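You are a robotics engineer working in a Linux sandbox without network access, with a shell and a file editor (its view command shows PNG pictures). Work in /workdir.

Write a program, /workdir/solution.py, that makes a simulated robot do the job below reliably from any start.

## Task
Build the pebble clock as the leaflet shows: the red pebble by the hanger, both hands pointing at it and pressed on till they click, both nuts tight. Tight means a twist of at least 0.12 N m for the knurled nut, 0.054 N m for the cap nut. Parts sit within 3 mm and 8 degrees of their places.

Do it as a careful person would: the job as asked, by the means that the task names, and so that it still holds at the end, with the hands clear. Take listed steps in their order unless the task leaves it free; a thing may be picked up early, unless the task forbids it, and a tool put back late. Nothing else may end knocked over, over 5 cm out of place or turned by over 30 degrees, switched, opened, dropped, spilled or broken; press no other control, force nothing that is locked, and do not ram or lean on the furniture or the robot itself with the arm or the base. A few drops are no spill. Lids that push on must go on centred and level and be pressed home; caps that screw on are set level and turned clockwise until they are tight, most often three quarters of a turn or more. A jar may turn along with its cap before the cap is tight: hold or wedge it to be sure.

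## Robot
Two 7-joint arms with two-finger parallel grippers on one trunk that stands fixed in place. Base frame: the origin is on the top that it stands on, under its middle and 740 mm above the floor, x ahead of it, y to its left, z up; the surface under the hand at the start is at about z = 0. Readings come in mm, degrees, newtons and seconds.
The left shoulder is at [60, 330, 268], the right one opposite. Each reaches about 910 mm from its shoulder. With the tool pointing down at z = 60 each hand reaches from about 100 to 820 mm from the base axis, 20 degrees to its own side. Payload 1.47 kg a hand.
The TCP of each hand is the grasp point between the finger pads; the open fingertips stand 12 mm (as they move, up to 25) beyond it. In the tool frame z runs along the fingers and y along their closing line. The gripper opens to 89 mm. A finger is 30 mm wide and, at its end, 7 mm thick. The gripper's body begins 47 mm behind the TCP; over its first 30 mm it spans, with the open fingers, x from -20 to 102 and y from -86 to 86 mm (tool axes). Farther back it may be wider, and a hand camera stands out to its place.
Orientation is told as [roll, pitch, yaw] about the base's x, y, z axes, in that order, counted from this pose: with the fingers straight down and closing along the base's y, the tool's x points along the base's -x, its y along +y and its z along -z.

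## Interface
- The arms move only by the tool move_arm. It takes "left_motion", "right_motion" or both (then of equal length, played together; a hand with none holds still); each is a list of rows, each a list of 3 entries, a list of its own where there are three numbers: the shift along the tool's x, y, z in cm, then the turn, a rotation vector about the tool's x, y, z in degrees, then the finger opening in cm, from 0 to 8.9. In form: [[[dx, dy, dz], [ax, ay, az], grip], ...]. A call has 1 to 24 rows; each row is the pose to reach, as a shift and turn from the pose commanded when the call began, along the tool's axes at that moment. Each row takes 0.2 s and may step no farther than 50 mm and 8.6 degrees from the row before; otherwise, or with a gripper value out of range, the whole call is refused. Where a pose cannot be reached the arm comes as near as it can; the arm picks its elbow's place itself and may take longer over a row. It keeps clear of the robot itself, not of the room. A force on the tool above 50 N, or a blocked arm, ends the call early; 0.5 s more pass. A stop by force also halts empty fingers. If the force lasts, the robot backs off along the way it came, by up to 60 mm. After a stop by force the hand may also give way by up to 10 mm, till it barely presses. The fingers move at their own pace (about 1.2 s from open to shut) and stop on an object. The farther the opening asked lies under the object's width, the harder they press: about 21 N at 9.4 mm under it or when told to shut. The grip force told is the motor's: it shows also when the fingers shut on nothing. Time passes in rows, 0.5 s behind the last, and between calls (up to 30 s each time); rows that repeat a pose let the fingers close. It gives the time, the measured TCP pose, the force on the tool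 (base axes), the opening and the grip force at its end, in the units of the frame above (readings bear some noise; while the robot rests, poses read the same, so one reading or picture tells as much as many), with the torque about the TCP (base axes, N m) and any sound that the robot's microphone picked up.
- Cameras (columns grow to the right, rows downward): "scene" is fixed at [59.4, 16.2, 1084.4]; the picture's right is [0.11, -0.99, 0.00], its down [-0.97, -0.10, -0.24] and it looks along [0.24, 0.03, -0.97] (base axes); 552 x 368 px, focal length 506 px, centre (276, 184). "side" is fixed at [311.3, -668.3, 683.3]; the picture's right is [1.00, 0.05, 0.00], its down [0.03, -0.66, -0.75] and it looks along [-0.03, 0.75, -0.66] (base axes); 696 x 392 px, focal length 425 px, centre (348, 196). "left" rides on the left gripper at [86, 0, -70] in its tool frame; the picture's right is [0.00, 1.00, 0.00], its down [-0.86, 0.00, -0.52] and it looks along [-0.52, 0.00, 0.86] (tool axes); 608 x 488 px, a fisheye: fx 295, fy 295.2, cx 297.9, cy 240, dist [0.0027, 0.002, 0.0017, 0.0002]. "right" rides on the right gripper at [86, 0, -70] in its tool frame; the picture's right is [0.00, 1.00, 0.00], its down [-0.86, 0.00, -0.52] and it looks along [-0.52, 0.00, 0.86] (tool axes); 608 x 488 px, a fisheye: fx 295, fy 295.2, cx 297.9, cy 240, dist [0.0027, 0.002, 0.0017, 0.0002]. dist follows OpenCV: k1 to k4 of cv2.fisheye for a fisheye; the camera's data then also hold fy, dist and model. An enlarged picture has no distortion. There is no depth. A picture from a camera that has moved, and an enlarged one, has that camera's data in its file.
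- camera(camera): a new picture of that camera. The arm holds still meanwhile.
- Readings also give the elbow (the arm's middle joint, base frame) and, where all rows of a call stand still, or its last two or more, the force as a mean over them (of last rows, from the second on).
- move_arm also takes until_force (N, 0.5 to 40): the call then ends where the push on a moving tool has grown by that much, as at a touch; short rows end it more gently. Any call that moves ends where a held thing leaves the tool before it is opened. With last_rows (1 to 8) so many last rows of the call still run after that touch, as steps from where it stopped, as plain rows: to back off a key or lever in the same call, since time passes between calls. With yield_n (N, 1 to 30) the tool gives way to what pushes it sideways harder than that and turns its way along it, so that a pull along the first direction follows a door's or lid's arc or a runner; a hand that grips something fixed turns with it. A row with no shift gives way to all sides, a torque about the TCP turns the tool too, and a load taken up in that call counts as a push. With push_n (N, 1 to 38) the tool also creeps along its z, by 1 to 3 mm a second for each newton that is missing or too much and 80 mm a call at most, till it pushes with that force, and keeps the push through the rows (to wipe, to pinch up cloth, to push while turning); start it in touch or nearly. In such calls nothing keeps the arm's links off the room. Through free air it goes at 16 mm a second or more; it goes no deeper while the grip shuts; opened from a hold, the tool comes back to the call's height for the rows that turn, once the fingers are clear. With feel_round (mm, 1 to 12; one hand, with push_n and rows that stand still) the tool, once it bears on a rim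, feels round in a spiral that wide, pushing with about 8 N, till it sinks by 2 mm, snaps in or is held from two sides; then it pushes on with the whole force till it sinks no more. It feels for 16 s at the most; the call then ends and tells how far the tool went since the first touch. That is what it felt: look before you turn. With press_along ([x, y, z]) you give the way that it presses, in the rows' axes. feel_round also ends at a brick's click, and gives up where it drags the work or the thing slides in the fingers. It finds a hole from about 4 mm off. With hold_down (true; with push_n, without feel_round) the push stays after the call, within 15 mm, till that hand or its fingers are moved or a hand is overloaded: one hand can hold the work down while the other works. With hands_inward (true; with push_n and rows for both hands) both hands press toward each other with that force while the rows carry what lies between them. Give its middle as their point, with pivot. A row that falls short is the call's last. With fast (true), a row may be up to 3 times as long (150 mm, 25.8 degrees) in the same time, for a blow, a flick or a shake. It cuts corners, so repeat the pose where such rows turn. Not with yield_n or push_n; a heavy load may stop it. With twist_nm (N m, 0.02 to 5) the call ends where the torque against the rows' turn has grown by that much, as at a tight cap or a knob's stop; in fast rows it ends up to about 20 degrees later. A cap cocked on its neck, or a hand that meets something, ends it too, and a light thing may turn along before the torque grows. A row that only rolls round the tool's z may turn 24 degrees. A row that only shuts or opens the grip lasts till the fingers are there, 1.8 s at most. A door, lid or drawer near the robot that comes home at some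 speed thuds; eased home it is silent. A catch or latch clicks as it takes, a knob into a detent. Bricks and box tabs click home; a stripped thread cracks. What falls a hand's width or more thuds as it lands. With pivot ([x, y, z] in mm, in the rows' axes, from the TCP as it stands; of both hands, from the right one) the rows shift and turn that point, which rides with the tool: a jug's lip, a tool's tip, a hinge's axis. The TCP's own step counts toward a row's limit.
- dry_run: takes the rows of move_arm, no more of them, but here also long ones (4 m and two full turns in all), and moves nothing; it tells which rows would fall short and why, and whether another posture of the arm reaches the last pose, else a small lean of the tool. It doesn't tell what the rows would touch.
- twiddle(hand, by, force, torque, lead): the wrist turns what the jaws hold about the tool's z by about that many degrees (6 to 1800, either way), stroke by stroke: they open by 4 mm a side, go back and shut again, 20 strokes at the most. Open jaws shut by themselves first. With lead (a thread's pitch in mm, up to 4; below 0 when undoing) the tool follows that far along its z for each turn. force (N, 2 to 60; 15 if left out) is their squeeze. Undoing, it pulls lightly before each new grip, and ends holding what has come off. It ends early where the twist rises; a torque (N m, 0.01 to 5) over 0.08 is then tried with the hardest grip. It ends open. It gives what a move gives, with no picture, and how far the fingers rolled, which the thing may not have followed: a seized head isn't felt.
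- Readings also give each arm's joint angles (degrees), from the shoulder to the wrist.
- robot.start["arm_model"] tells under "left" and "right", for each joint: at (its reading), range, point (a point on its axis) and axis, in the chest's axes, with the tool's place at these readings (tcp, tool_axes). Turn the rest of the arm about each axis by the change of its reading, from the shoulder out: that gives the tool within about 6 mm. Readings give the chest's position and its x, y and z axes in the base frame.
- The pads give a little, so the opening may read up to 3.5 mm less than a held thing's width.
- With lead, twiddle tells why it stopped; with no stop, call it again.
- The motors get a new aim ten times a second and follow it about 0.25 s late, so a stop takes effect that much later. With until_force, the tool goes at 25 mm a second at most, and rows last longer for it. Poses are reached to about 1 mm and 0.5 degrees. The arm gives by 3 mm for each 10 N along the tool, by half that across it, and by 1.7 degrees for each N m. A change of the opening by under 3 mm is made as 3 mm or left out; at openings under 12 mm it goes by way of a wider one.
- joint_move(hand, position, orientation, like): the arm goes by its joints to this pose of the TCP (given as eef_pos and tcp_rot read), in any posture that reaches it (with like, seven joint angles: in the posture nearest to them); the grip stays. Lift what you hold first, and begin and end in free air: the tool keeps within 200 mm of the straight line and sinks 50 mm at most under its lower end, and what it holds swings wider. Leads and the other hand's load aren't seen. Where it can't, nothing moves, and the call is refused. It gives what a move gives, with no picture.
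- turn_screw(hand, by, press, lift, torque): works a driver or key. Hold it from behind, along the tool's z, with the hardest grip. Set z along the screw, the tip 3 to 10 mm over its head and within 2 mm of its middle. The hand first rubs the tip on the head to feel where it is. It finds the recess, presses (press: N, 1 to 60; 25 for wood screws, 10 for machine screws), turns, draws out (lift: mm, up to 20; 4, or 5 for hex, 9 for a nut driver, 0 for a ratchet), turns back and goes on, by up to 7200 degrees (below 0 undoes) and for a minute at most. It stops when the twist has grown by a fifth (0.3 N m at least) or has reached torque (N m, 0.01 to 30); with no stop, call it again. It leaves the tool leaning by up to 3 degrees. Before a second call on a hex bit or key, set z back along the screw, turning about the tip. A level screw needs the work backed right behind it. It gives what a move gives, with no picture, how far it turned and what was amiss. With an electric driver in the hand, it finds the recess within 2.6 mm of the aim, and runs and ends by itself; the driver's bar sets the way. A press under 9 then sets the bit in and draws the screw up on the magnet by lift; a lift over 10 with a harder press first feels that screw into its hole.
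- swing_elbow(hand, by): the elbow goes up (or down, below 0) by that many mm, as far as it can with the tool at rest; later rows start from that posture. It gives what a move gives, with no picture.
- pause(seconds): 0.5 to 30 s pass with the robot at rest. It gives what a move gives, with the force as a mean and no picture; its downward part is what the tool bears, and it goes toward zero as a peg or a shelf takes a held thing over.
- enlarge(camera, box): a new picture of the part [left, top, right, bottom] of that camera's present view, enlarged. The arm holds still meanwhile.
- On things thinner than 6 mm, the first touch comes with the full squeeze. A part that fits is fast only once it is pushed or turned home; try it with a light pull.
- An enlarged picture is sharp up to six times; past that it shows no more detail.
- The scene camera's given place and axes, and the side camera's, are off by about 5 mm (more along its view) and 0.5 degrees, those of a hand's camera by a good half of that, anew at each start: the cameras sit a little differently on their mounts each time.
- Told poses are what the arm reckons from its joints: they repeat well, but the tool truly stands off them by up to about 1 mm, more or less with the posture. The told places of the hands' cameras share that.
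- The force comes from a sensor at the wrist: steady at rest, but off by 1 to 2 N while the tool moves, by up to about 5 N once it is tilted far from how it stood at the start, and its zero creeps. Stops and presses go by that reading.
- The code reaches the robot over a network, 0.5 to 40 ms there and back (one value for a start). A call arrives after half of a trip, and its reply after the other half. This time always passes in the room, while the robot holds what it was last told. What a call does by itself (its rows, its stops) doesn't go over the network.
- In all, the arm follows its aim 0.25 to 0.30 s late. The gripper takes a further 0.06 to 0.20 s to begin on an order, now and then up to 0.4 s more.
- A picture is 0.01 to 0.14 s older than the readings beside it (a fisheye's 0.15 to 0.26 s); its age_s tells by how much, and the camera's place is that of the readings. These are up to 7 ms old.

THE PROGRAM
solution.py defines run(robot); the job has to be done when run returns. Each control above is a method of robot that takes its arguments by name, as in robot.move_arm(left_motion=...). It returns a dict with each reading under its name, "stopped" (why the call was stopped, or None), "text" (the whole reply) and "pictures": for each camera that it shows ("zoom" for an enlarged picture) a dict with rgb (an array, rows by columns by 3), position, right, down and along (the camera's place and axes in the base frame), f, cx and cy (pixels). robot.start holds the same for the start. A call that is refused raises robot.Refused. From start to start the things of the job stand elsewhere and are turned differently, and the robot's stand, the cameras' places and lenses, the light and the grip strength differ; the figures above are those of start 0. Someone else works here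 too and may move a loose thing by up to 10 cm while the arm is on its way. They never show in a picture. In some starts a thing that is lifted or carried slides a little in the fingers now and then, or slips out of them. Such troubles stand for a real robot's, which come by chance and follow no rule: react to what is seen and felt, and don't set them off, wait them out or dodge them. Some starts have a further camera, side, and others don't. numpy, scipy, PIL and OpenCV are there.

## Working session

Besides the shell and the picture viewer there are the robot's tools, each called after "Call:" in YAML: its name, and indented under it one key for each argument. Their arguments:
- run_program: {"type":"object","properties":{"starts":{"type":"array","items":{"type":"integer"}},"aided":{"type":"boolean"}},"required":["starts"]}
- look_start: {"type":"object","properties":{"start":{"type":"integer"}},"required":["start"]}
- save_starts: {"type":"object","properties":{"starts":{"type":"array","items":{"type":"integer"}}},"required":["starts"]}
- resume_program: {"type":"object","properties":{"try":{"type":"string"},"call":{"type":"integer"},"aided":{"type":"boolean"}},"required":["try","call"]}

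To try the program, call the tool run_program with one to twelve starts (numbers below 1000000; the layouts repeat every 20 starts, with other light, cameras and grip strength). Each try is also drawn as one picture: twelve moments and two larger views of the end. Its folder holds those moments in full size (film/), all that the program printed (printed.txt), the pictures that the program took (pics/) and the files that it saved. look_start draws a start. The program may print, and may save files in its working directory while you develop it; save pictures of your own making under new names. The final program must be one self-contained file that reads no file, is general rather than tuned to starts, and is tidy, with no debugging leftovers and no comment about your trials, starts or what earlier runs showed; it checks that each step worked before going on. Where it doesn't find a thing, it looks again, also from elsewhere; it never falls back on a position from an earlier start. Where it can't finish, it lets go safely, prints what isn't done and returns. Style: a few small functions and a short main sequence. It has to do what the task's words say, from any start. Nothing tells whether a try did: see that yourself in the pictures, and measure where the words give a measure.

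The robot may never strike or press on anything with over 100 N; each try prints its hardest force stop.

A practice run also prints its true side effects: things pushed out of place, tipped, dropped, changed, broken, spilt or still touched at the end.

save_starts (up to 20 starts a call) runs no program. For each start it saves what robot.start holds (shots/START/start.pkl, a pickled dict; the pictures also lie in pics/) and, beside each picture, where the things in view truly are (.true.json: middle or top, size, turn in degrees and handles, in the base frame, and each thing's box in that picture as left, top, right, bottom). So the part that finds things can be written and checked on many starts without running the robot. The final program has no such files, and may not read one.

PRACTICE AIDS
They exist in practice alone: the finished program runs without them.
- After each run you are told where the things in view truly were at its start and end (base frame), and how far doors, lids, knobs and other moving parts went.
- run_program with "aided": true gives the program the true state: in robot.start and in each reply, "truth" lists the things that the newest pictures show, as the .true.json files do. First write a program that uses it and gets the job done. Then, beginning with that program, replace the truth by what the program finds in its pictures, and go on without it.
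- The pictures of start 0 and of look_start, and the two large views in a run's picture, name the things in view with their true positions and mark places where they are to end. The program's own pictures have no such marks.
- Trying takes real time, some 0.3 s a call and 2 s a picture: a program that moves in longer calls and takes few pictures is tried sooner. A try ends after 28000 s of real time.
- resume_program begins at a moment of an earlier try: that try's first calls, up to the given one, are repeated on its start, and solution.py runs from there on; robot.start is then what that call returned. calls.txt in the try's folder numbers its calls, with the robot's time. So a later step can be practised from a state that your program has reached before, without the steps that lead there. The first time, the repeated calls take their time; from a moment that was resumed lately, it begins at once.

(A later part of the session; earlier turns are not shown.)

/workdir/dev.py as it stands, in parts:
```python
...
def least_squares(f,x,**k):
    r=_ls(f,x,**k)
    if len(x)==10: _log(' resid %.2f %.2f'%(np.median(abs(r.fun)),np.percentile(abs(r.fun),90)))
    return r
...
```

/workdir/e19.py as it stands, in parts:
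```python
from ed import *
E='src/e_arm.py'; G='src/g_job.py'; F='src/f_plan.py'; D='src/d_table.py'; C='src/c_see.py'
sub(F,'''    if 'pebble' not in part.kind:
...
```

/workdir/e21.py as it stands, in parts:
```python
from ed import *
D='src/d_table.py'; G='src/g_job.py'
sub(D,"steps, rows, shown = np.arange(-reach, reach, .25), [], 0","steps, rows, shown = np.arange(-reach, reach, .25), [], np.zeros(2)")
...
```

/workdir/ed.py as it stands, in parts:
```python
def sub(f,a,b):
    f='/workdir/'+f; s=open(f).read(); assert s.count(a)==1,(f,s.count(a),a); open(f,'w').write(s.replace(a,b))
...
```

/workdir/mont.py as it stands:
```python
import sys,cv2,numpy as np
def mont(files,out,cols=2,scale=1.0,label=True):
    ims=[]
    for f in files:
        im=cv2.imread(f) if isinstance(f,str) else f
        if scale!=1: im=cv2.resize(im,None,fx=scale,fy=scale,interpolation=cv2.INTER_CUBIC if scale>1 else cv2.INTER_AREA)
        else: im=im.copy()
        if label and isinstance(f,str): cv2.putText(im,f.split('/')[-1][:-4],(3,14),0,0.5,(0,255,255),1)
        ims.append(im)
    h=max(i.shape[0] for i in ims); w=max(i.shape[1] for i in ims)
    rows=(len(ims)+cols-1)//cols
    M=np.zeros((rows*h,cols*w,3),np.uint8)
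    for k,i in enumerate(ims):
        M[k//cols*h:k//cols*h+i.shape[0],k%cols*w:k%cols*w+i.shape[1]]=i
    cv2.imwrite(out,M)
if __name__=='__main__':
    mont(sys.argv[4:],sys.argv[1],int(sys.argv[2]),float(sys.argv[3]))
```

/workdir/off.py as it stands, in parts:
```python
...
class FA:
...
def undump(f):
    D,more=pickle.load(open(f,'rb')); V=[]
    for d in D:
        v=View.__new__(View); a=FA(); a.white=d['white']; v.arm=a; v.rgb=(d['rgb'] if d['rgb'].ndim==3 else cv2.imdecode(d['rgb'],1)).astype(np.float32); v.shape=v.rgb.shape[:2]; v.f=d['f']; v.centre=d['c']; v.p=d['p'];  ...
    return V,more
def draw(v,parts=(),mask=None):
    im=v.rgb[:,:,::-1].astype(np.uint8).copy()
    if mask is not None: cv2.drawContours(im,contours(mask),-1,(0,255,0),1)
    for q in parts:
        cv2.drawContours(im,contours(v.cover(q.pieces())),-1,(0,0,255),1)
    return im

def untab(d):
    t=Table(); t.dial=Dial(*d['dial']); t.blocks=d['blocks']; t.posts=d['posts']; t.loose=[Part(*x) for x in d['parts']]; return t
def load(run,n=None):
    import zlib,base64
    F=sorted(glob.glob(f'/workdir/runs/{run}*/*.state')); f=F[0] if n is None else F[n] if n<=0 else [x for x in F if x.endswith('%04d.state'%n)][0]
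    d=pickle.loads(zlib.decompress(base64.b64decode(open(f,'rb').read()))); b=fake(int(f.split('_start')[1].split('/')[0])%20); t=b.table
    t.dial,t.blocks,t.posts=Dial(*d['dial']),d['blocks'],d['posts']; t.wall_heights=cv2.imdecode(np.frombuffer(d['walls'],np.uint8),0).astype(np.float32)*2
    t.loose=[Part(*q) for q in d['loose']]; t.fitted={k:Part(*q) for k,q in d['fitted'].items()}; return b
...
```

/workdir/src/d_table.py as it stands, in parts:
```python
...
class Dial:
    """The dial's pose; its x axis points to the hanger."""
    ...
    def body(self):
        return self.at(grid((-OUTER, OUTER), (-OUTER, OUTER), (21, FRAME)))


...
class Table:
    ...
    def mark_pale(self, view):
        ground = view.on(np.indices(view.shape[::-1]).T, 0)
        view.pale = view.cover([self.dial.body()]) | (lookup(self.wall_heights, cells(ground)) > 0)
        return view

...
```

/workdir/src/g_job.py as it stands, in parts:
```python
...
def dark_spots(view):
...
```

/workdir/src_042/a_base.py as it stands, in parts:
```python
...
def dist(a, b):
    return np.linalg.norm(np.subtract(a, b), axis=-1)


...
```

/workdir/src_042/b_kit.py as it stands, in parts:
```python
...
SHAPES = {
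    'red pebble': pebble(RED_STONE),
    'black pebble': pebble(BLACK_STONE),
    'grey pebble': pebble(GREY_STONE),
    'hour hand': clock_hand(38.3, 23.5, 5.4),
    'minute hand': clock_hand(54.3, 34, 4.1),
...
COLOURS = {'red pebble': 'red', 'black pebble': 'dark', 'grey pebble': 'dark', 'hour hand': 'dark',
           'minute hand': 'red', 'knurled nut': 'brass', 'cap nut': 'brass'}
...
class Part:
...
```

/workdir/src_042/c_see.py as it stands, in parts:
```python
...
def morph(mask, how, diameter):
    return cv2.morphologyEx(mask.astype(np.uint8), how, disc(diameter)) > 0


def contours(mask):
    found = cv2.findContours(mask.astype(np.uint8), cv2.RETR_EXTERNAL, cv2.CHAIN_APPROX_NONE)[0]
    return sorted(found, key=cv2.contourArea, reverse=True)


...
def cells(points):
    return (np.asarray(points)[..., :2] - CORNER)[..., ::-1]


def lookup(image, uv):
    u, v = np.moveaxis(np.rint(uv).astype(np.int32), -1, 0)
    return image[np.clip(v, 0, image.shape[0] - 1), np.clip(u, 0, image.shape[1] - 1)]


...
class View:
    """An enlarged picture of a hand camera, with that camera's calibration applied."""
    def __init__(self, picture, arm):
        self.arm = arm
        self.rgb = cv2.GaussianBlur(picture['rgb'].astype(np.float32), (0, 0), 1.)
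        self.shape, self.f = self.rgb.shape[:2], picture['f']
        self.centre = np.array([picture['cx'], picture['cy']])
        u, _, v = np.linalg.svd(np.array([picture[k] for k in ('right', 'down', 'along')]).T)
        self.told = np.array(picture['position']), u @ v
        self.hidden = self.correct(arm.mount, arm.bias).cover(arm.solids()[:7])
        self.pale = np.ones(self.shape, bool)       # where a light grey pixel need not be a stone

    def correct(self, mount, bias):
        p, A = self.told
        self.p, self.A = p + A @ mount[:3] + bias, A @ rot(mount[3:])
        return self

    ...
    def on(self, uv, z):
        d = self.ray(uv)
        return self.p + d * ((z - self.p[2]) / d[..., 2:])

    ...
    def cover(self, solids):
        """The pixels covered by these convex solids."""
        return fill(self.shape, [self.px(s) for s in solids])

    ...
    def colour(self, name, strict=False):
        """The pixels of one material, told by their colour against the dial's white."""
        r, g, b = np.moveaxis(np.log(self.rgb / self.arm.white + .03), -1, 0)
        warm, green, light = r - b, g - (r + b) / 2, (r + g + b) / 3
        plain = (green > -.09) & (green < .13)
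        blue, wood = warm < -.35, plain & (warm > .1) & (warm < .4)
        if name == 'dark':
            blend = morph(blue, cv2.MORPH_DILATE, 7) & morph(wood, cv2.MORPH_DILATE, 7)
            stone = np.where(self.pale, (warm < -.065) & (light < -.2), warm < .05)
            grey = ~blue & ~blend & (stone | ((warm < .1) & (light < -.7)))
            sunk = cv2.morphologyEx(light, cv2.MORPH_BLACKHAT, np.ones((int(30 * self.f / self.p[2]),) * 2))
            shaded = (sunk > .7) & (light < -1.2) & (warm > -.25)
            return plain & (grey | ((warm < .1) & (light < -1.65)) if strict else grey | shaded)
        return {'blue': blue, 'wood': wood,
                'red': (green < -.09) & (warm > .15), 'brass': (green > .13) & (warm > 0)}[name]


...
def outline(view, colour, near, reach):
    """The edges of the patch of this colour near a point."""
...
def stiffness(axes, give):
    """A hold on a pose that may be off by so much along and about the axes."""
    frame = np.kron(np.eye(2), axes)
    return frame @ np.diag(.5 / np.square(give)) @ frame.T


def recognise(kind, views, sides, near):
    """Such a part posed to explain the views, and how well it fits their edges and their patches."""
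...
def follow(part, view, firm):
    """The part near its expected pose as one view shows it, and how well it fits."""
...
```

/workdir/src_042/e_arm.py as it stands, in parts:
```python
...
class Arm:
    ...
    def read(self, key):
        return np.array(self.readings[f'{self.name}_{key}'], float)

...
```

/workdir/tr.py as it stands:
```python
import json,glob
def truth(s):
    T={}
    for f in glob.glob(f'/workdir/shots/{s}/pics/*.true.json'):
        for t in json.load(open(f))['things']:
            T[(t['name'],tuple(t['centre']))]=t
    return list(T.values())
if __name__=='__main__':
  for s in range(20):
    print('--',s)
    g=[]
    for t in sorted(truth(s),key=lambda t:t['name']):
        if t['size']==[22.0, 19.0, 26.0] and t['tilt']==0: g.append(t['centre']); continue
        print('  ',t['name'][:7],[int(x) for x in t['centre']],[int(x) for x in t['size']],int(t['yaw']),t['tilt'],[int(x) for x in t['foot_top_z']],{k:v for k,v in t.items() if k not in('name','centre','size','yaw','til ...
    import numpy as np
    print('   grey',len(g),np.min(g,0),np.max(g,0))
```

```bash
cd /workdir && cat dev.py mk.sh off.py fn.sh t37.py; nproc; free -g; df -h /workdir | tail -1
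```

```text
# ======================= development harness
import re, zlib, base64, time, traceback, contextlib, pickle
_T0=time.time(); _S=dict(truth={},n=0,clock=0)
def _f(x,k=1): return np.round(np.asarray(x,float),k).tolist()
def _log(*a): print('%4d %5d'%(time.time()-_T0,_S['clock']),*a,flush=True)
def _part(q): return None if q is None else '%s %s t%.0f h%.0f'%(q.kind[:6],_f(q.p),q.tilt(),heading(q.R[:,0] if q.tilt()<5 or 'hand' in q.kind else q.R[:,2]))
def _true(q):
    T=_S.get('now') or []
    if q is None or not T: return ''
    c=q.p+q.R@({'hour hand':[15.4,0,0],'minute hand':[23.4,0,0]}.get(q.kind,[0,0,0]) if 'pebble' not in q.kind else [0,0,(SHAPES[q.kind][0][:,2].max()-19)/2])
    t=min(T,key=lambda t:dist(t['centre'],c))
    return '| true d%s t%s y%s'%(_f(c-t['centre']),t['tilt'],t['yaw']) if dist(t['centre'],c)<25 else '| true none'
def _wrap(owner,name,after=None,before=None):
    old=owner[name] if isinstance(owner,dict) else getattr(owner,name)
    def new(*a,**k):
        t=time.time()
        if before: before(*a,**k)
        r=old(*a,**k); _S['dt']=time.time()-t
        if after: after(r,*a,**k)
        return r
    if isinstance(owner,dict): owner[name]=new
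    else: setattr(owner,name,new)
def _held(r,arm):
    p,R=arm.pose(); k=_S.get('kind','')
    T=[t for t in r.get('truth') or [] if k and 'pebble' not in k and k.split()[0] in t['name']]
    return '[z%s t%s y%s]'%(T[0]['centre'][2],T[0]['tilt'],T[0]['yaw']) if T else ''
def _call(r,arm,control,**k):
    _S['n']+=1; _S['clock']=r.get('clock',_S['clock'])
    if r.get('truth'): _S['now']=r['truth']
    if control=='enlarge': return
    if control=='pause': return
    if control=='joint_move' and abs(arm.read('joint angles')-k['like']).max()<25 and not r['stopped'] and not VERBOSE and 'leant' not in r['text']: return
    if abs(arm.read('joint angles')[2])>80 or control=='joint_move': _log('   q #%d'%_S['n'],control,arm.name[0],_f(arm.read('joint angles'),0),_f(arm.pose()[0],0))
    o={a:(round(b,2) if isinstance(b,float) else b) for a,b in k.items() if 'motion' not in a and a not in('press_along','hand','position','orientation','force','torque','lead')}
    ex=[re.sub(r'stops so far.*|stopped in row (\d+) \(\w+ hand\):',lambda m:'STOP'+m[1] if m[1] else '',l.replace('the force on the tool changed by as much as was asked','touch').split('; the comm')[0].replace('tool went since the first touch',''))[:70] for l in r['text'].split('\n') if not l.startswith(('left_','right_','chest','clock','left joints','right joints'))]
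    rows=k.get(arm.name+'_motion',[])
    if o or ex or VERBOSE or (rows and rows[-1][2]!=_S.get('g') and len(rows)==1):
        _log('   #%d'%_S['n'],arm.name[0],len(rows),o,_f(arm.pose()[0]),_f(arm.read('tcp_rot'),0),'F',_f(arm.read('ft_force')),'g%.1f/%.0f'%(arm.gap(),arm.read('grip_force')),_held(r,arm),*ex)
    if rows: _S['g']=rows[-1][2]
def _look(v,arm,point,radius): _S.setdefault('views',[]).append(v); _S['views']=_S['views'][-8:]; v.n=_S['n']; v.pose,v.gap=arm.pose(),arm.gap()
def _outline(r,view,colour,near,reach): view.mask,view.hid,view.planes=view.colour(colour),view.hidden,r
def _save(tag,views,parts):
    ims=[]
    for v in views:
        im=v.rgb[:,:,::-1].astype(np.uint8).copy()
        if hasattr(v,'hid'):
            im[v.hid]=im[v.hid]*.75+(40,0,0); cv2.drawContours(im,contours(v.mask&~v.hid),-1,(0,255,0),1)
        for q,c in zip(parts,((0,0,255),(255,255,0))):
            if q is not None:
                cv2.drawContours(im,contours(v.cover(q.pieces())),-1,c,1)
        ims.append(cv2.resize(im,(608,608)))
    if ims: cv2.imwrite('%04d_%s.jpg'%(_S['n'],tag.replace(' ','_')),np.hstack(ims),[1,85])
def _dump(tag,views,**more):
    D=[dict(rgb=cv2.imencode('.png',v.rgb.round().astype(np.uint8))[1],f=v.f,c=v.centre,p=v.p,A=v.A,pose=v.pose,gap=v.gap,white=v.arm.white,hid=getattr(v,'hid',None)) for v in views]
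    pickle.dump((D,more),open('%04d_%s.pk'%(_S['n'],tag.replace(' ','_')),'wb'))
def _tab(t): return dict(dial=(*t.dial.p[:2],t.dial.yaw,t.dial.p[2]),blocks=t.blocks,posts=t.posts,parts=[(q.kind,q.p,q.R) for q in t.parts()])
def _pre_locate(s,colour,near): _S['views']=[]; _S['scores']=[]; _S['kinds']=s.table.lacking(colour)
def _locate(r,s,colour,near):
    _log('locate',colour,_f(near,0),len(_S['views']),_S['views'] and _S['views'][0].arm.name[0],_S['scores'][-3:],'->',_part(r),_true(r),'%.0fs'%_S['dt']); _save('loc',_S['views'],[r])
    if DUMP or r is None or len(_S['views'])>3 or (r.tilt()>1): _dump('loc',_S['views'],colour=colour,near=near,truth=_S.get('now'),table=_tab(s.table),kinds=_S['kinds'])
def _inspect(r,s,arm,part,axes,give):
    v=_S['views'][-1]; q,sc=_S.pop('follow',(None,0))
    _log(' inspect #%d'%_S['n'],_part(part),'n',len(v.planes),'sc %.2f'%sc,'fill %.2f'%_S.pop('fill',-1),'OK' if r else 'NO',q and ('d',_f((q.p-part.p)@axes),_f(rotvec(q.R@part.R.T)@axes,0)),_true(q or part)); _save('ins',[v],[q,part])
    if r is None or DUMP: _dump('ins',[v],part=(part.kind,part.p,part.R),axes=axes,give=give,truth=_S.get('now'),table=_tab(s.table))
def _hold(h,piece):
    b=h.pieces()[piece]; return min(min(15-abs(c[0]),TIP-c[2]) for c in [b[abs(b[:,1]-s)<.4].mean(0) for s in (b[:,1].min(),b[:,1].max())])
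def _plan(p,arms,table,part,seats,noise,others=()):
    if p is None: return _log('PLAN none',_part(part),_S.pop('costs',0))
    h=part.within(p.pick,p.grasp.R); _S['kind']=part.kind
    _log('PLAN',_part(part),p.arm.name[0],'yaw %.0f lean %.0f roll %.0f'%(heading(p.grasp.R[:,1])-90,p.grasp.lean,np.degrees(np.arcsin(p.grasp.R[2,1]))),'off %.1f depth %.1f w %.1f'%(h.p[0],TIP-h.p[2],p.grasp.width),'hold %.1f'%_hold(h,p.grasp.piece),'->',p.seat and _f(p.seat[1:],0),_f(p.place,0),'yaw %.0f tip %.0f'%(heading(p.R[:,1])-90,angle(p.R[:,2],-UP)),'t%.0f short %.1f'%(h.moved(p.place,p.R).tilt(),p.short),'cost',_S.pop('costs',0),'%.1fs'%_S['dt'])
def _dial(r,s,arm=None):
    d=s.table.dial; T=[t for t in _S.get('now') or [] if 'dial' in t['name']]
    _log(' dial',_f(d.p),'%.1f'%d.yaw,T and ('true',_f(np.array(T[0]['centre'])-14.5*spin(T[0]['yaw']+90)[:,0])[:2],T[0]['yaw']+90))
_G=globals()
_wrap(Arm,'route',lambda r,arm,p,R,*a:(r is None or dist(r[0],r[1]).max()>1) and _log('   route',arm.name[0],_f(arm.pose()[0],0),_f(p,0),r and _f(r[1],0)))
_wrap(Arm,'swing',None,lambda arm,p,R,joints,splits=3:splits<3 and _log('   half',splits,arm.name[0],_f(arm.read('joint angles'),0),_f(joints,0),_f(p,0)))
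_ls=least_squares
def least_squares(f,x,**k):
    r=_ls(f,x,**k)
    if len(x)==10: _log(' resid %.2f %.2f'%(np.median(abs(r.fun)),np.percentile(abs(r.fun),90)))
    return r
_wrap(Arm,'call',_call); _wrap(Arm,'look',_look); _wrap(_G,'outline',_outline); _wrap(Scout,'locate',_locate,_pre_locate); _wrap(Scout,'inspect',_inspect)
_wrap(_G,'recognise',lambda r,kind,*a:_S['scores'].append((kind[:3],round(float(r[1]),2),round(float(r[2]),2))))
_wrap(_G,'follow',lambda r,*a:_S.update(follow=r)); _wrap(_G,'filled',lambda r,*a:_S.update(fill=r)); _wrap(_G,'plan_part',_plan)
_wrap(_G,'plan_move',lambda r,*a:_S.setdefault('costs',[]).append(round(float(r[0]),1)))
_wrap(Scout,'sight_dial',_dial,lambda s,arm:None); _wrap(Scout,'calibrate',lambda r,s,arm:(_log('cal',arm.name,_f(arm.mount,2),_f(arm.bias[2],2)),_dial(r,s)))
_wrap(Table,'strays',lambda r,t,views:(_log('strays',len(r),'loose',len(t.loose),'fitted',len(t.fitted)),_save('survey',views,[]),DUMP and _dump('survey',views,table=_tab(t),walls=cv2.imencode('.png',(t.wall_heights/2).astype(np.uint8))[1])))
_wrap(Table,'fit',lambda r,t,part,seat:_log('FITTED',_part(part),len(t.fitted)))
_wrap(_G,'refine_dial',lambda r,d,views,*a,**k:r is None and (_save('nodial',views,[]),_dump('nodial',views,dial=(*d.p[:2],d.yaw,d.p[2]))))
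def _state(b):
    t=b.table; P=lambda q:(q.kind,q.p,q.R)
    d=dict(arms=[(a.mount,a.bias,a.white,a.opening,a.parked) for a in b.arms],dial=(*t.dial.p[:2],t.dial.yaw,t.dial.p[2]),blocks=t.blocks,posts=t.posts,
           walls=cv2.imencode('.png',np.ceil(t.wall_heights/2).astype(np.uint8))[1].tobytes(),loose=[P(q) for q in t.loose],fitted={k:P(q) for k,q in t.fitted.items()})
    open('%04d.state'%_S['n'],'wb').write(base64.b64encode(zlib.compress(pickle.dumps(d)))); _log('state',_S['n'])
_wrap(Builder,'advance',None,_state)
def _restore(b,shift):
    d=pickle.loads(zlib.decompress(base64.b64decode(STATE))); t=b.table; Scout.survey=_survey; b.calibrated=True
    for a,x in zip(b.arms,d['arms']): a.mount,a.bias,a.white,a.opening,a.parked=x
    t.dial,t.blocks,t.posts=Dial(*d['dial']),d['blocks'],d['posts']; t.wall_heights=cv2.imdecode(np.frombuffer(d['walls'],np.uint8),0).astype(np.float32)*2
    t.loose=[Part(*q) for q in d['loose']]; t.fitted={k:Part(*q) for k,q in d['fitted'].items()}
_survey=Scout.survey
if STATE: Scout.survey=_restore; _S['n']=N0
false=False; MODEL={"left": {"at": [55.75, -46.75, -31.26, 127.56, -22.36, 94.25, -148.51], "range": [[-175.0, 175.0], [-116.0, 118.0], [-175.0, 175.0], [-3.0, 181.0], [-175.0, 175.0], [-95.0, 178.0], [-175.0, 175.0]], "point": [[60.0, 330.0, 0.0], [60.0, 330.0, 0.0], [-60.1, 506.4, 200.8], [-20.3, 496.3, 233.5], [281.9, 346.4, 331.0], [281.9, 346.4, 331.0], [347.0, 306.8, 234.1]], "axis": [[0.0, 0.0, -1.0], [0.8266, 0.5628, 0.0], [0.4099, -0.602, -0.6852], [0.5065, 0.775, -0.378], [-0.8512, 0.5193, -0.0758], [0.5207, 0.8537, 0.0015], [-0.0023, -0.0004, 1.0]], "slides": [false, false, false, false, false, false, false], "tcp": [347.4, 306.9, 84.3], "tool_axes": [[-1.0, -0.0019, -0.0023], [-0.0019, 1.0, 0.0004], [0.0023, 0.0004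, -1.0]]}, "right": {"at": [9.88, 23.09, 29.1, 82.55, -11.18, 77.3, -140.46], "range": [[-175.0, 175.0], [-116.0, 118.0], [-175.0, 175.0], [-3.0, 181.0], [-175.0, 175.0], [-95.0, 178.0], [-175.0, 175.0]], "point": [[60.0, -330.0, 0.0], [60.0, -330.0, 0.0], [173.2, -310.3, 269.6], [210.4, -277.9, 251.6], [490.7, -66.4, 250.2], [490.7, -66.4, 250.2], [549.2, -18.0, 153.2]], "axis": [[0.0, 0.0, 1.0], [-0.1716, 0.9852, 0.0], [0.3863, 0.0673, 0.9199], [-0.5907, 0.784, 0.1907], [0.7525, 0.6206, -0.2204], [-0.6359, 0.7717, 0.0017], [-0.0015, 0.0009, -1.0]], "slides": [false, false, false, false, false, false, false], "tcp": [549.0, -17.8, 3.4], "tool_axes": [[-1.0, 0.0008, 0.0015], [0.0008, 1.0, 0.0009], [-0.0015, 0.0009, -1.0]]}}
_wrap(Builder,'gauge',lambda r,*a:_log(' gauge',_f(r)))
_run=run
def run(robot):
    if 'left' not in robot.start['pictures']:
        for c in ('left','right'): robot.start['pictures'][c]=robot.camera(camera=c)['pictures'][c]
        _S['n']+=2
        robot.start.setdefault('arm_model',MODEL)
    if ONLY:
        keep=[[s for s in step if ONLY(s)] for step in STEPS]
        Table.open_seats=lambda t:next(filter(None,([s for s in st if s not in t.fitted] for st in keep)),[])
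    if SKIP_GREY:
        g=Scout.gather; Scout.gather=lambda s,strays:g(s,[x for x in strays if x[1][1]<190])
    with open('log.txt','w') as f, contextlib.redirect_stdout(f):
        try: _run(robot)
        except Exception: traceback.print_exc(file=f)
        _log('end')
    L=open('log.txt').read().split('\n')
    print('\n'.join(['%s x%d'%(l[:110].replace('Looking again: ',''),L.count(l)) for l in dict.fromkeys(L) if l.startswith(('Looking','Not done','The clock','Traceback','While'))]+L[-2:]))
#!/bin/bash
# mk.sh -> clean solution.py;  mk.sh dev [opts] [RUNPREFIX NNNN] -> with harness (and a saved state)
cd /workdir
cat src/[a-g]_*.py > solution.py
if [ "$1" = dev ]; then printf '\nVERBOSE=False; ONLY=None; SKIP_GREY=False; DUMP=False; STATE=None\n%s\n' "$2" >> solution.py
  if [ -n "$3" ]; then printf 'N0=%d; STATE="%s"\n' $((10#$4)) "$(cat runs/$3*/$(printf %04d $((10#$4))).state)" >> solution.py; fi
  cat dev.py >> solution.py; fi
python3 -c "import runpy; runpy.run_path('solution.py')" && wc -l solution.py
import glob,pickle,time,sys
exec(''.join(open(f).read() for f in sorted(glob.glob('/workdir/src/[a-g]_*.py'))))
from tr import truth
from mont import mont
class FA:
    def __init__(s): s.mount=np.zeros(6); s.bias=np.zeros(3); s.white=np.full(3,200.)
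    def pose(s): return s._p
    def gap(s): return s._g
def old(f,arm,gap=88.8):
    d=pickle.load(open(f,'rb')); arm._p=d['pose']; arm._g=gap; A=d['A']
    return View(dict(rgb=d['rgb'],f=d['f'],cx=d['c'][0],cy=d['c'][1],position=d['p'],right=A[:,0],down=A[:,1],along=A[:,2]),arm)
def white(views,dial):
    for a in set(v.arm for v in views): whiten(a,dial,views)
def fake(s):
    r=SimpleNamespace(start=pickle.load(open(f'shots/{s}/start.pkl','rb')),Refused=KeyError); return Builder(r)
def undump(f):
    D,more=pickle.load(open(f,'rb')); V=[]
    for d in D:
        v=View.__new__(View); a=FA(); a.white=d['white']; v.arm=a; v.rgb=(d['rgb'] if d['rgb'].ndim==3 else cv2.imdecode(d['rgb'],1)).astype(np.float32); v.shape=v.rgb.shape[:2]; v.f=d['f']; v.centre=d['c']; v.p=d['p']; v.A=d['A']; v.pose=d['pose']; v.gap=d['gap']; v.hid=d['hid']; v.told=(v.p,v.A); v.pale=np.ones(v.shape,bool); v.hidden=v.cover([grid(*box)@v.pose[1].T+v.pose[0] for box in gripper_boxes(v.gap)[:7]]); V.append(v)
    return V,more
def draw(v,parts=(),mask=None):
    im=v.rgb[:,:,::-1].astype(np.uint8).copy()
    if mask is not None: cv2.drawContours(im,contours(mask),-1,(0,255,0),1)
    for q in parts:
        cv2.drawContours(im,contours(v.cover(q.pieces())),-1,(0,0,255),1)
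    return im

def untab(d):
    t=Table(); t.dial=Dial(*d['dial']); t.blocks=d['blocks']; t.posts=d['posts']; t.loose=[Part(*x) for x in d['parts']]; return t
def load(run,n=None):
    import zlib,base64
    F=sorted(glob.glob(f'/workdir/runs/{run}*/*.state')); f=F[0] if n is None else F[n] if n<=0 else [x for x in F if x.endswith('%04d.state'%n)][0]
    d=pickle.loads(zlib.decompress(base64.b64decode(open(f,'rb').read()))); b=fake(int(f.split('_start')[1].split('/')[0])%20); t=b.table
    t.dial,t.blocks,t.posts=Dial(*d['dial']),d['blocks'],d['posts']; t.wall_heights=cv2.imdecode(np.frombuffer(d['walls'],np.uint8),0).astype(np.float32)*2
    t.loose=[Part(*q) for q in d['loose']]; t.fitted={k:Part(*q) for k,q in d['fitted'].items()}; return b
_pm=plan_move; COST=[]
def plan_move(*a):
    r=_pm(*a); COST.append(round(float(r[0]),1)); return r
def show(p):
    c=COST[:]; COST.clear()
    if p is None: return print('  none',c)
    h=p.part.within(p.pick,p.grasp.R); b=h.pieces()[p.grasp.piece]; hold=min(min(15-abs(c[0]),TIP-c[2]) for c in [b[abs(b[:,1]-s)<.4].mean(0) for s in (b[:,1].min(),b[:,1].max())])
    q=p.arm.solve(p.place,p.R)
    print('  ',p.part.kind[:6],p.part.p.round(),'t%.0f'%p.part.tilt(),p.arm.name[0],'yaw %.0f lean %.0f off %.1f dep %.1f hold %.1f'%(heading(p.grasp.R[:,1])-90,p.grasp.lean,h.p[0],TIP-h.p[2],hold),'PEG' if p.grasp.piece else 'seat' if p.seat else 'rest',p.place.round(),'t%.0f'%h.moved(p.place,p.R).tilt(),c,q.round() if p.grasp.piece else '')
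def plan(b,part):
    seats=[s for st in STEPS for s in st if s[0]==part.kind and s not in b.table.fitted]; t=time.time()
    p=plan_part(b.arms,b.table,part,seats,b.noise); show(p)
    if p and p.grasp.piece:
        held=part.within(p.pick,p.grasp.R); sol=[grid(*box)@p.R.T+p.place for box in gripper_boxes(6)]; b.table.take(part)
        show(plan_part([p.arm.other],b.table,held.moved(p.place,p.R),seats,b.noise,sol)); b.table.loose.append(part)
    return p
f () 
{ 
    grep -m${5:-1} -B$3 -A$4 "$2" runs/${RUN:-042}_start$1/log.txt | grep -v "^--\|state" | sed -E "s/^ *[0-9]+ +[0-9]+ +//; s/'until_force'/uf/; s/'push_n'/pn/; s/'feel_round'/fr/; s/, / /g; s/-0\.0/0/g; s/\.0([] ,)])/\1/g" | cut -c1-${W:-200};
    echo
}
from off import *
import zlib,base64,re
R=sorted(glob.glob('runs/044_start*'))+sorted(glob.glob('runs/042_start*'))
tiles=[]
for d in R:
    st=pickle.loads(zlib.decompress(base64.b64decode(open(sorted(glob.glob(d+'/*.state'))[0],'rb').read())))
    f=sorted(glob.glob(d+'/*_survey.jpg'))
    import json
    Z=sorted(glob.glob(d+'/pics/*_zoom.json'),key=lambda s:int(s.split('/')[-1].split('_')[0]))
    dial=Dial(*st['dial']); best=None
    for z in Z[::-1][:150]:
        c=json.load(open(z)); p=np.array(c['position']); a=np.array(c['along'])
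        if c['f']>400 and a[2]<-.9 and p[2]>400 and dist((p-a*p[2]/a[2])[:2],dial.p[:2])<170: best=z; break
    if best is None:
        for z in Z[::-1]:
            c=json.load(open(z)); p=np.array(c['position'])
            if c['f']<200 and dist(p[:2],dial.p[:2])<150: best=z; break
    c=json.load(open(best)); rgb=cv2.GaussianBlur(cv2.imread(best[:-4]+'png')[:,:,::-1].astype(np.float32),(0,0),1)
    A=np.array([c['right'],c['down'],c['along']]).T
    G=np.stack(np.meshgrid(np.arange(-130,130.),np.arange(-130,130.),[42],indexing='ij'),-1)[:,:,0]@dial.R.T+dial.p
    q=(G-c['position'])@A; uv=q[...,:2]/q[...,2:]*c['f']+[c['cx'],c['cy']]
    im=sample(rgb,uv); face=im[40:220,40:220].reshape(-1,3)
    W=[a[2] for a in st['arms']]; m=np.log(np.median(face,0)); white=min(W,key=lambda w:np.ptp(np.log(w)-m))
    L=np.log(im/white+.03); r,g,b=np.moveaxis(cv2.GaussianBlur(L,(0,0),.8),-1,0); green=g-(r+b)/2
    t=cv2.cvtColor(np.uint8(np.clip(128+green*2500,0,255)),8); t[(green<-.011)&(green>-.06)]*=np.uint8([1,0,1])
    tiles.append(np.hstack([cv2.putText(np.uint8(im[:,:,::-1]).copy(),d[-7:],(5,15),0,.5,(0,255,0),1),t]))
while len(tiles)%3: tiles.append(tiles[0]*0)
cv2.imwrite('/tmp/m.png',cv2.resize(np.vstack([np.hstack(tiles[k:k+3]) for k in range(0,len(tiles),3)]),None,fx=.85,fy=.85))
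2
               total        used        free      shared  buff/cache   available
Mem:               3           0           3           0           0           3
Swap:              0           0           0
/dev/vda        252G   11G   71G  14% /
```

```bash
cd /workdir && ls runs/044_start39/*.pk | wc -l; ls runs/044_start39/*.pk | head -40 | xargs -n1 basename | tr '\n' ' '; echo; grep -n "Looking\|FITTED" runs/044_start39/log.txt | head -40 | cut -c1-140; ls runs/*/*.pk | awk -F/ '{print $2}' | sort | uniq -c | tr '\n' ' '
```

```text
448
0030_nodial.pk 0098_loc.pk 0104_loc.pk 0115_loc.pk 0130_loc.pk 0148_loc.pk 0191_loc.pk 0210_loc.pk 0229_loc.pk 0243_loc.pk 0249_loc.pk 0337_loc.pk 0356_loc.pk 0619_ins.pk 0635_loc.pk 0671_loc.pk 0677_loc.pk 0692_loc.pk 0698_loc.pk 0704_loc.pk 0710_loc.pk 0725_loc.pk 0740_loc.pk 0746_loc.pk 0758_loc.pk 0764_loc.pk 0770_loc.pk 0776_loc.pk 0788_loc.pk 0805_loc.pk 0820_loc.pk 0835_loc.pk 0848_loc.pk 0858_loc.pk 0898_ins.pk 0915_ins.pk 0931_loc.pk 0975_loc.pk 0981_loc.pk 0996_loc.pk 
67: 647   771 FITTED knurle [318.4, 121.6, 38.5] t0 h0 1
84: 675   806 FITTED red pe [310.4, 54.3, 43.5] t2 h23 2
99: 703   847 FITTED black  [250.9, 130.3, 42.7] t0 h10 3
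114: 734   882 FITTED black  [385.8, 113.9, 42.4] t0 h-69 4
131: 767   915 FITTED grey p [256.8, 95.2, 43.5] t0 h44 5
150: 804   958 FITTED grey p [359.4, 175.9, 43.4] t0 h129 6
167: 833   992 FITTED grey p [291.4, 183.3, 43.1] t0 h-135 7
183:Looking again: the grey pebble is not where it was let go
220:1150  1393 FITTED black  [326.6, 190.0, 43.0] t0 h167 8
242:Looking again: the grey pebble is not where it was let go
279:1500  1866 FITTED grey p [277.2, 66.5, 40.8] t0 h-114 9
297:Looking again: the grey pebble is not where it was let go
335:Looking again: the grey pebble does not go on
380:Looking again: the grey pebble does not go on
432:Looking again: the grey pebble does not go on
476:Looking again: the grey pebble is not where it was let go
526:Looking again: the grey pebble is not where it was let go
548:Looking again: the grey pebble was not found
569:Looking again: the grey pebble was not found
589:Looking again: the grey pebble was not found
614:Looking again: the grey pebble was not found
636:Looking again: the grey pebble was not found
657:Looking again: the grey pebble was not found
679:Looking again: the grey pebble was not found
701:Looking again: the grey pebble was not found
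727:Looking again: the grey pebble was not found
749:Looking again: the grey pebble was not found
775:Looking again: the grey pebble was not found
800:Looking again: the grey pebble was not found
822:Looking again: the grey pebble was not found
843:Looking again: the grey pebble was not found
863:Looking again: the grey pebble was not found
882:Looking again: the grey pebble was not found
     24 020_start12       1 021_start12       1 021_start9       1 022_start12      17 023_start0      18 023_start12      18 023_start2      17 023_start7      21 024_start0      24 024_start12      25 024_start14      21 024_start18      28 024_start3      26 024_start7      49 025_start12      36 025_start3       3 026_start12       4 026_start14       6 030_start12       3 030_start18       2 034_start12      56 036_start0      10 036_start2       4 036_start3       7 036_start7       5 038_start15      41 039_start0      14 039_start10      11 039_start13       4 039_start2       7 039_start3       7 039_start4      15 039_start6      10 039_start7       1 040_start12       1 041_start12      25 042_start0      15 042_start1       1 042_start10       7 042_start13      29 042_start2      27 042_start5       7 042_start7       8 042_start8       1 043_start5       1 044_start23       7 044_start25       7 044_start29       3 044_start30      13 044_start31      12 044_start32       8 044_start34       6 044_start35       8 044_start36       4 044_start37       3 044_start38     448 044_start39 
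```

```bash
cd /workdir && cp -r src src_044 && cat > /tmp/e.py <<'EOF'
from ed import *
sub('src/c_see.py','''        self.pale = np.ones(self.shape, bool)       # where a light grey pixel need not be a stone
''','''        self.dial = self.walls = np.ones(self.shape, bool)      # there a light grey pixel need not be a stone
''')
sub('src/c_see.py','''            stone = np.where(self.pale, (warm < -.065) & (light < -.2), warm < .05)
''','''            stone = np.where(self.dial | self.walls, (warm < -.065) & (light < -.2), warm < .05)
            tinted = cv2.GaussianBlur(np.clip(green, -.04, .04), (0, 0), 2) < -.011     # holds in any daylight
            stone |= tinted & (warm < .15) & (self.dial | ~self.walls)
''')
sub('src/d_table.py','''        view.pale = view.cover([self.dial.body()]) | (lookup(self.wall_heights, cells(ground)) > 0)
''','''        view.dial, view.walls = view.cover([self.dial.body()]), lookup(self.wall_heights, cells(ground)) > 0
''')
sub('off.py','v.pale=np.ones(v.shape,bool)','v.dial=v.walls=np.ones(v.shape,bool)')
EOF
cat ed.py; PYTHONPATH=. python3 /tmp/e.py
cat > t38.py <<'EOF'
from off import *
import sys
ns={}; exec(''.join(open(f).read() for f in sorted(glob.glob('/workdir/src_044/[a-g]_*.py'))),ns)
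tiles=[]
for f in sys.argv[1:]:
    V,m=undump(f); run=f.split('/')[1]; t=untab(m['table']); t.wall_heights=load(run).table.wall_heights
    for v in V[:3]:
        t.mark_pale(v); v.pale=v.dial|v.walls
        old=ns['View'].colour(v,'dark'); new=v.colour('dark')
        im=v.rgb[:,:,::-1].astype(np.uint8).copy()
        cv2.drawContours(im,contours(morph(new,cv2.MORPH_OPEN,3)),-1,(0,0,255),2); cv2.drawContours(im,contours(morph(old,cv2.MORPH_OPEN,3)),-1,(0,255,0),1)
        tiles.append(cv2.resize(im,(330,330),interpolation=cv2.INTER_AREA))
while len(tiles)%4: tiles.append(tiles[0]*0)
cv2.imwrite('/tmp/m.png',np.vstack([np.hstack(tiles[k:k+4]) for k in range(0,len(tiles),4)]))
EOF
python3 t38.py runs/044_start39/{0619_ins,0635_loc,0898_ins,0915_ins,0931_loc,0130_loc}.pk
```

```text
def sub(f,a,b):
    f='/workdir/'+f; s=open(f).read(); assert s.count(a)==1,(f,s.count(a),a); open(f,'w').write(s.replace(a,b))
def cut(f,a,b,new):
    f='/workdir/'+f; s=open(f).read(); assert s.count(a)==1,(f,s.count(a),a); i=s.index(a); j=s.index(b,i) if b else len(s); open(f,'w').write(s[:i]+new+s[j:])
```

View /tmp/m.png

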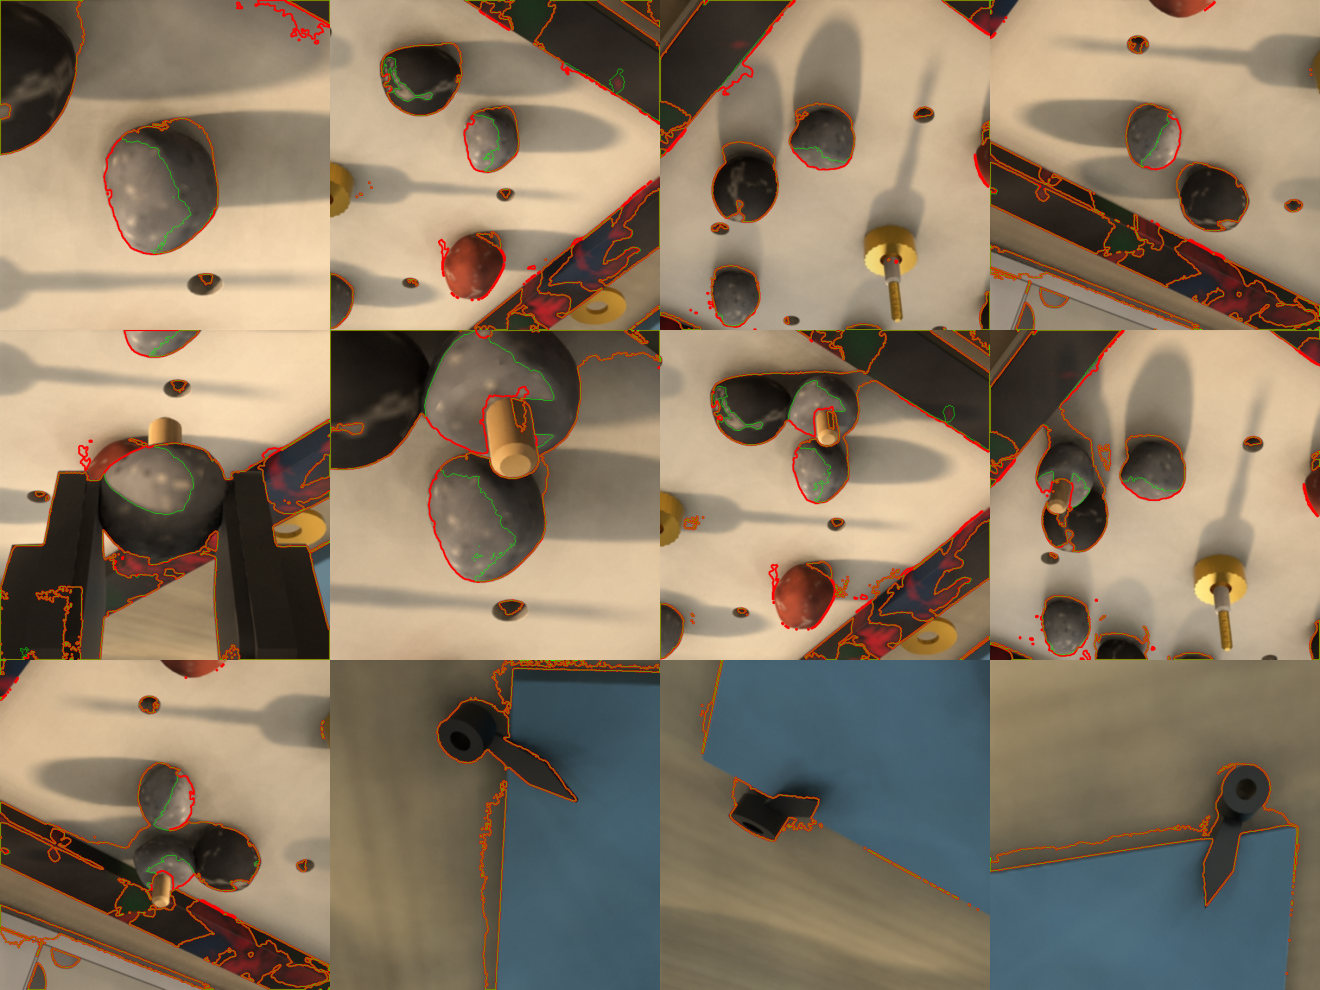

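```bash
cd /workdir && cat > t39.py <<'EOF'
from off import *
import sys
ns={}; exec(''.join(open(f).read() for f in sorted(glob.glob('/workdir/src_044/[a-g]_*.py'))),ns)
NEW,OLD=View.colour,ns['View'].colour
F=[f for r in ('039','042','044') for d in sorted(glob.glob(f'runs/{r}_start*')) for f in sorted(glob.glob(d+'/*_ins.pk')+glob.glob(d+'/*_loc.pk'))[:40]]
W={}
def res(f,V,m):
    if f.endswith('ins.pk'):
        q,s=follow(Part(*m['part']),V[0],stiffness(m['axes'],m['give'])); return q,round(float(s),2)
    sides=[outline(v,'dark',m['near'],14) for v in V]
    if sum(len(s)>10 for s in sides)<3: return None,0
    fits=[recognise(k,V,sides,m['near']) for k in SHAPES if COLOURS[k]=='dark']
    q,s,_=max(fits,key=lambda f:f[1]*f[2]); return q,round(float(s),2)
n=0
for f in F[int(sys.argv[1])::2]:
    V,m=undump(f); run=f.split('/')[1]
    if not V or (m.get('colour') or COLOURS[m['part'][0]])!='dark' or 'table' not in m: continue
    t=untab(m['table']); t.wall_heights=W.setdefault(run,None) if W.get(run) is not None else W.__setitem__(run,load(run+'/..'[:0]).table.wall_heights) or W[run]
    for v in V: t.mark_pale(v); v.pale=v.dial|v.walls; v.hidden=v.hid
    View.colour=OLD; a,sa=res(f,V,m); View.colour=NEW; b,sb=res(f,V,m); n+=1
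    if abs(sa-sb)>.08 or (sa>.5 and (a.kind!=b.kind or dist(a.p,b.p)>1)):
        print(f[5:],sa,sb,a and (a.kind[:4],a.p.round(1).tolist()),b and (b.kind[:4],b.p.round(1).tolist()),flush=True)
print(n)
EOF
export OMP_NUM_THREADS=1 OPENBLAS_NUM_THREADS=1; (timeout 560 python3 t39.py 0 > /tmp/a0.txt 2>&1 &  timeout 560 python3 t39.py 1 > /tmp/a1.txt 2>&1; wait); sort /tmp/a0.txt /tmp/a1.txt
```

```text
039_start0/0070_loc.pk 0.0 0.43 ('blac', [202.5, 152.0, 32.0]) ('grey', [203.0, 143.7, 34.2])
039_start0/0416_loc.pk 0.6 0.63 ('grey', [411.0, 172.2, 15.2]) ('blac', [415.8, 174.4, 21.9])
039_start0/0436_loc.pk 0.55 0.56 ('hour', [194.9, 49.9, 40.3]) ('hour', [198.2, 38.7, 36.9])
042_start0/0687_loc.pk 0.73 0.74 ('grey', [392.2, 148.0, -18.3]) ('blac', [391.3, 147.6, -18.7])
044_start36/0207_loc.pk 0.44 0.53 ('hour', [508.6, -113.2, 4.7]) ('hour', [505.6, -143.8, 9.9])
044_start39/0619_ins.pk 0.0 0.85 ('grey', [372.5, 80.7, 43.1]) ('grey', [372.5, 80.7, 43.1])
044_start39/0635_loc.pk 0.0 0.83 ('blac', [371.5, 82.1, 39.9]) ('grey', [372.8, 80.9, 43.3])
044_start39/0725_loc.pk 0.0 0.81 ('blac', [370.8, 82.2, 40.0]) ('grey', [372.6, 80.9, 43.4])
044_start39/0740_loc.pk 0.0 0.81 ('blac', [372.3, 82.8, 42.1]) ('grey', [372.6, 81.0, 43.3])
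044_start39/0898_ins.pk 0.0 0.94 ('grey', [374.1, 81.8, 92.8]) ('grey', [374.1, 81.8, 92.8])
044_start39/0915_ins.pk 0.0 0.39 ('grey', [371.5, 81.8, 44.5]) ('grey', [372.4, 80.6, 42.1])
044_start39/0931_loc.pk 0.0 0.82 ('blac', [370.5, 83.5, 40.0]) ('grey', [372.4, 81.5, 43.3])
122
129
```

```bash
cd /workdir && grep -il "crack" runs/*/log.txt | head; grep -h "sound\|heard\|microphone" runs/044*/log.txt | sed -E 's/.*g[0-9.]+\/[0-9]+ +(\[[^]]*\])? *//' | cut -c1-90 | sort | uniq -c | sort -rn | head -20; . ./fn.sh; RUN=044 f 31 'could not be calib' 14 3; RUN=044 f 23 "'by': 540" 3 6 2
```

```text
     19 heard: snap
      2 head pan, tilt: [6.8, 62.5] heard: snap
      1 the left : [-1.1, 0.0, -9.0] heard: snap STOP5 it sank and bears again, or is held from tw
resid 0.19 0.47
cal right [3.89 -1.2 2.09 -0.15 04 -0.39] 0.67
dial [284.3 39.2 0] 171.6 ('true' [284.4 38] 172)
resid 0.40 1.29
Looking again: the left camera could not be calibrated
resid 0.12 0.40
cal right [3.97 -1.09 2.38 -0.11 05 -0.43] 0.97
dial [284.3 39.1 0] 171.6 ('true' [284.4 38] 172)

#257 l 22 {uf: 2.5} [327.9 68.8 71.5] [0 0 -152] F [-0.3 -0.4 0.1] g20.5/27 [z48 t1 y87]
#258 l 9 {uf: 2.5} [327.9 68.8 69.4] [0 0 -152] F [-0.3 -0.3 0.6] g20.2/26 [z46 t0 y89] STOP3 touch
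#259 l 5 {pn: 4} [327.9 68.8 69.4] [0 0 -152] F [-1.1 0.5 3.3] g20.2/27 [z46 t0 y89]
#260 l 0 {'by': 540} [327.3 68.4 67.2] [0 0 28] F [0.1 0.1 0.4] g31.0/0 [z44 t0 y-85] fingers rolled: 540 strokes: 4
#262 l 0 {'by': 540} [327.3 68.5 60.6] [0 0 28] F [-0.2 0.1 0.3] g29.5/0 [z42 t0 y95] fingers rolled: 540 strokes: 4
#264 l 0 {'by': 540} [327.3 68.4 60.3] [0 0 28] F [-0.2 0.1 0.1] g29.5/0 [z40 t0 y-85] fingers rolled: 540 strokes: 4
#269 l 0 {'by': 540} [327.4 68.9 62] [-1 0 28] F [-0.3 -0.1 -0.1] g29.5/0 [z38 t0 y96] fingers rolled: 540 strokes: 4
#272 l 0 {'by': 540} [327.8 68.9 62.8] [0 0 22] F [0 -0.3 -0.1] g29.5/0 [z38 t0 y89] fingers rolled: 1 strokes: 2 stopped: the twist at the wrist rose to the torque asked for
dial [327.7 68.3 0] 355.6 ('true' [326.5 69] -4)
inspect #276 knurle [327.7 68.3 38] t0 h0 n 61 sc 0.79 fill 0.94 OK ('d' [-0.4 0.1 0.7] [0 0 -2]) | true d[0.3 -0.6 0.7] t0 y89.0
FITTED knurle [327.3 68.4 38.7] t0 h-2 1
```

```bash
cd /workdir && for d in runs/044_start* runs/042_start*; do echo -n "${d#runs/}: "; grep -h "resid" $d/log.txt | awk '{printf "%s/%s ", $4,$5}'; echo; done; . ./fn.sh; RUN=044 f 31 'could not be calib' 0 12
```

```text
044_start23: 0.13/0.35 0.20/0.55 
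044_start25: 0.07/0.20 0.11/0.27 
044_start29: 0.24/0.89 0.10/0.41 
044_start30: 0.10/0.31 0.12/0.25 
044_start31: 0.19/0.47 0.40/1.29 0.12/0.40 0.39/1.32 
044_start32: 0.10/0.26 0.14/0.34 
044_start34: 0.07/0.23 0.17/0.38 
044_start35: 0.11/0.33 0.14/0.50 
044_start36: 0.05/0.24 0.14/0.37 
044_start37: 0.09/0.26 0.11/0.33 
044_start38: 0.12/0.33 0.07/0.20 
044_start39: 0.11/0.27 0.09/0.27 
042_start0: 0.13/0.45 0.12/0.49 
042_start1: 0.10/0.32 0.12/0.54 
042_start10: 0.13/0.40 0.11/0.31 
042_start13: 0.18/0.51 0.16/0.38 
042_start2: 0.09/0.38 0.08/0.19 
042_start5: 0.09/0.40 0.06/0.20 
042_start7: 0.08/0.19 0.10/0.33 
042_start8: 0.12/0.33 0.12/0.34 
Looking again: the left camera could not be calibrated
resid 0.12 0.40
cal right [3.97 -1.09 2.38 -0.11 05 -0.43] 0.97
dial [284.3 39.1 0] 171.6 ('true' [284.4 38] 172)
resid 0.39 1.32
cal left [-0.92 2.31 0.87 0.31 0.42 0.19] 0.37
dial [284.9 38.7 0] 171.6 ('true' [284.4 38] 172)
strays 58 loose 0 fitted 0
locate dark [264 256 29] 3 l [('bla' 0.54 0.39) ('gre' 0.63 0.55) ('hou' 0 0.37)] -> grey p [263.7 256 28.3] t0 h44 | true d[-0.3 2 -0.6] t0 y43 17s
locate dark [320 257 29] 3 l [('bla' 0.54 0.4) ('gre' 0.75 0.74) ('hou' 0 0.37)] -> grey p [320.5 255.2 29] t0 h129 | true d[0.5 1.2 0.2] t0 y129 17s
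locate dark [318 313 29] 3 l [('bla' 0.62 0.46) ('gre' 0.73 0.67) ('hou' 0 0.37)] -> grey p [320.2 311.4 29] t0 h-135 | true d[0.2 1.4 0.2] t0 y-136 13s
locate dark [317 369 29] 3 l [('bla' 0.61 0.47) ('gre' 0.79 0.79) ('hou' 0 0.39)] -> grey p [320.3 367.3 29.2] t0 h-129 | true d[0.3 1.3 0.3] t0 y-129 16s
locate dark [262 368 29] 3 l [('bla' 0.54 0.41) ('gre' 0.75 0.74) ('hou' 0 0.35)] -> grey p [263.7 368 28.9] t0 h84 | true d[-0.3 2 0.1] t0 y85 16s
```

```bash
cd /workdir && cat > t40.py <<'EOF'
from off import *
import json,sys
def views(run,lo,hi):
    V=[]
    for z in sorted(glob.glob(f'runs/{run}/pics/*_zoom.json'),key=lambda s:int(s.split('/')[-1].split('_')[0]))[lo:hi]:
        c=json.load(open(z)); c['rgb']=cv2.imread(z[:-4]+'png')[:,:,::-1]; a=FA(); a.solids=lambda:[]
        v=View(c,a); v.name=z.split('/')[-1]; V.append(v)
    return V
run=sys.argv[1]; dial=Dial(*eval(sys.argv[2]))
V=views(run,int(sys.argv[3]),int(sys.argv[4])); spots=[dark_spots(v) for v in V]
def errors(x):
    holes = Dial(*x[6:]).holes()
    found = [view.correct(x[:6], 0).on(uv, holes[0, 2]) for view, uv in zip(V, spots)]
    return np.array([holes - seen[dist(holes[:, None], seen).argmin(1)] for seen in found])[..., :2]
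fit = least_squares(lambda x: np.r_[errors(x).ravel(), x[:3] * .02], np.r_[np.zeros(6), dial.p[:2], dial.yaw, 0],loss='soft_l1', f_scale=.5)
E=errors(fit.x); print(fit.x.round(2),np.median(abs(E)))
for v,e,s in zip(V,E,spots): print(v.name,v.p.round(),len(s),np.median(e,0).round(2),np.median(abs(e-np.median(e,0))).round(2))
cv2.imwrite('/tmp/m.png',np.vstack([np.hstack([cv2.resize(draw(v),(300,300),interpolation=cv2.INTER_AREA) for v in V[k:k+3]]) for k in (0,3,6)]))
EOF
python3 t40.py 044_start31 "(284.4,38.5,171.6)" 17 26; grep -n "joint_move\| q #" runs/044_start31/log.txt | head -20 | cut -c1-120
```

```text
[-9.1000e-01  2.3000e+00  5.0000e-01  2.9000e-01  4.1000e-01  2.5000e-01
  2.8502e+02  3.8650e+01  1.7155e+02 -9.0000e-02] 0.4090692206076767
075_zoom.json [357.  42. 295.] 23 [-0.3  -0.28] 0.06
078_zoom.json [261. 126. 258.] 26 [0.19 0.39] 0.24
082_zoom.json [361. 140. 201.] 35 [ 0.33 -1.11] 0.25
085_zoom.json [392. -90. 204.] 26 [0.35 0.25] 0.25
089_zoom.json [261.  71. 304.] 31 [-0.45  0.16] 0.03
092_zoom.json [ 374. -171.  220.] 24 [-0.13 -0.15] 0.11
096_zoom.json [231. 109. 216.] 39 [ 1.01 -0.72] 0.35
099_zoom.json [298. -43. 214.] 24 [0.34 0.07] 0.21
103_zoom.json [ 80.  89. 229.] 41 [-0.36  0.62] 0.09
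```

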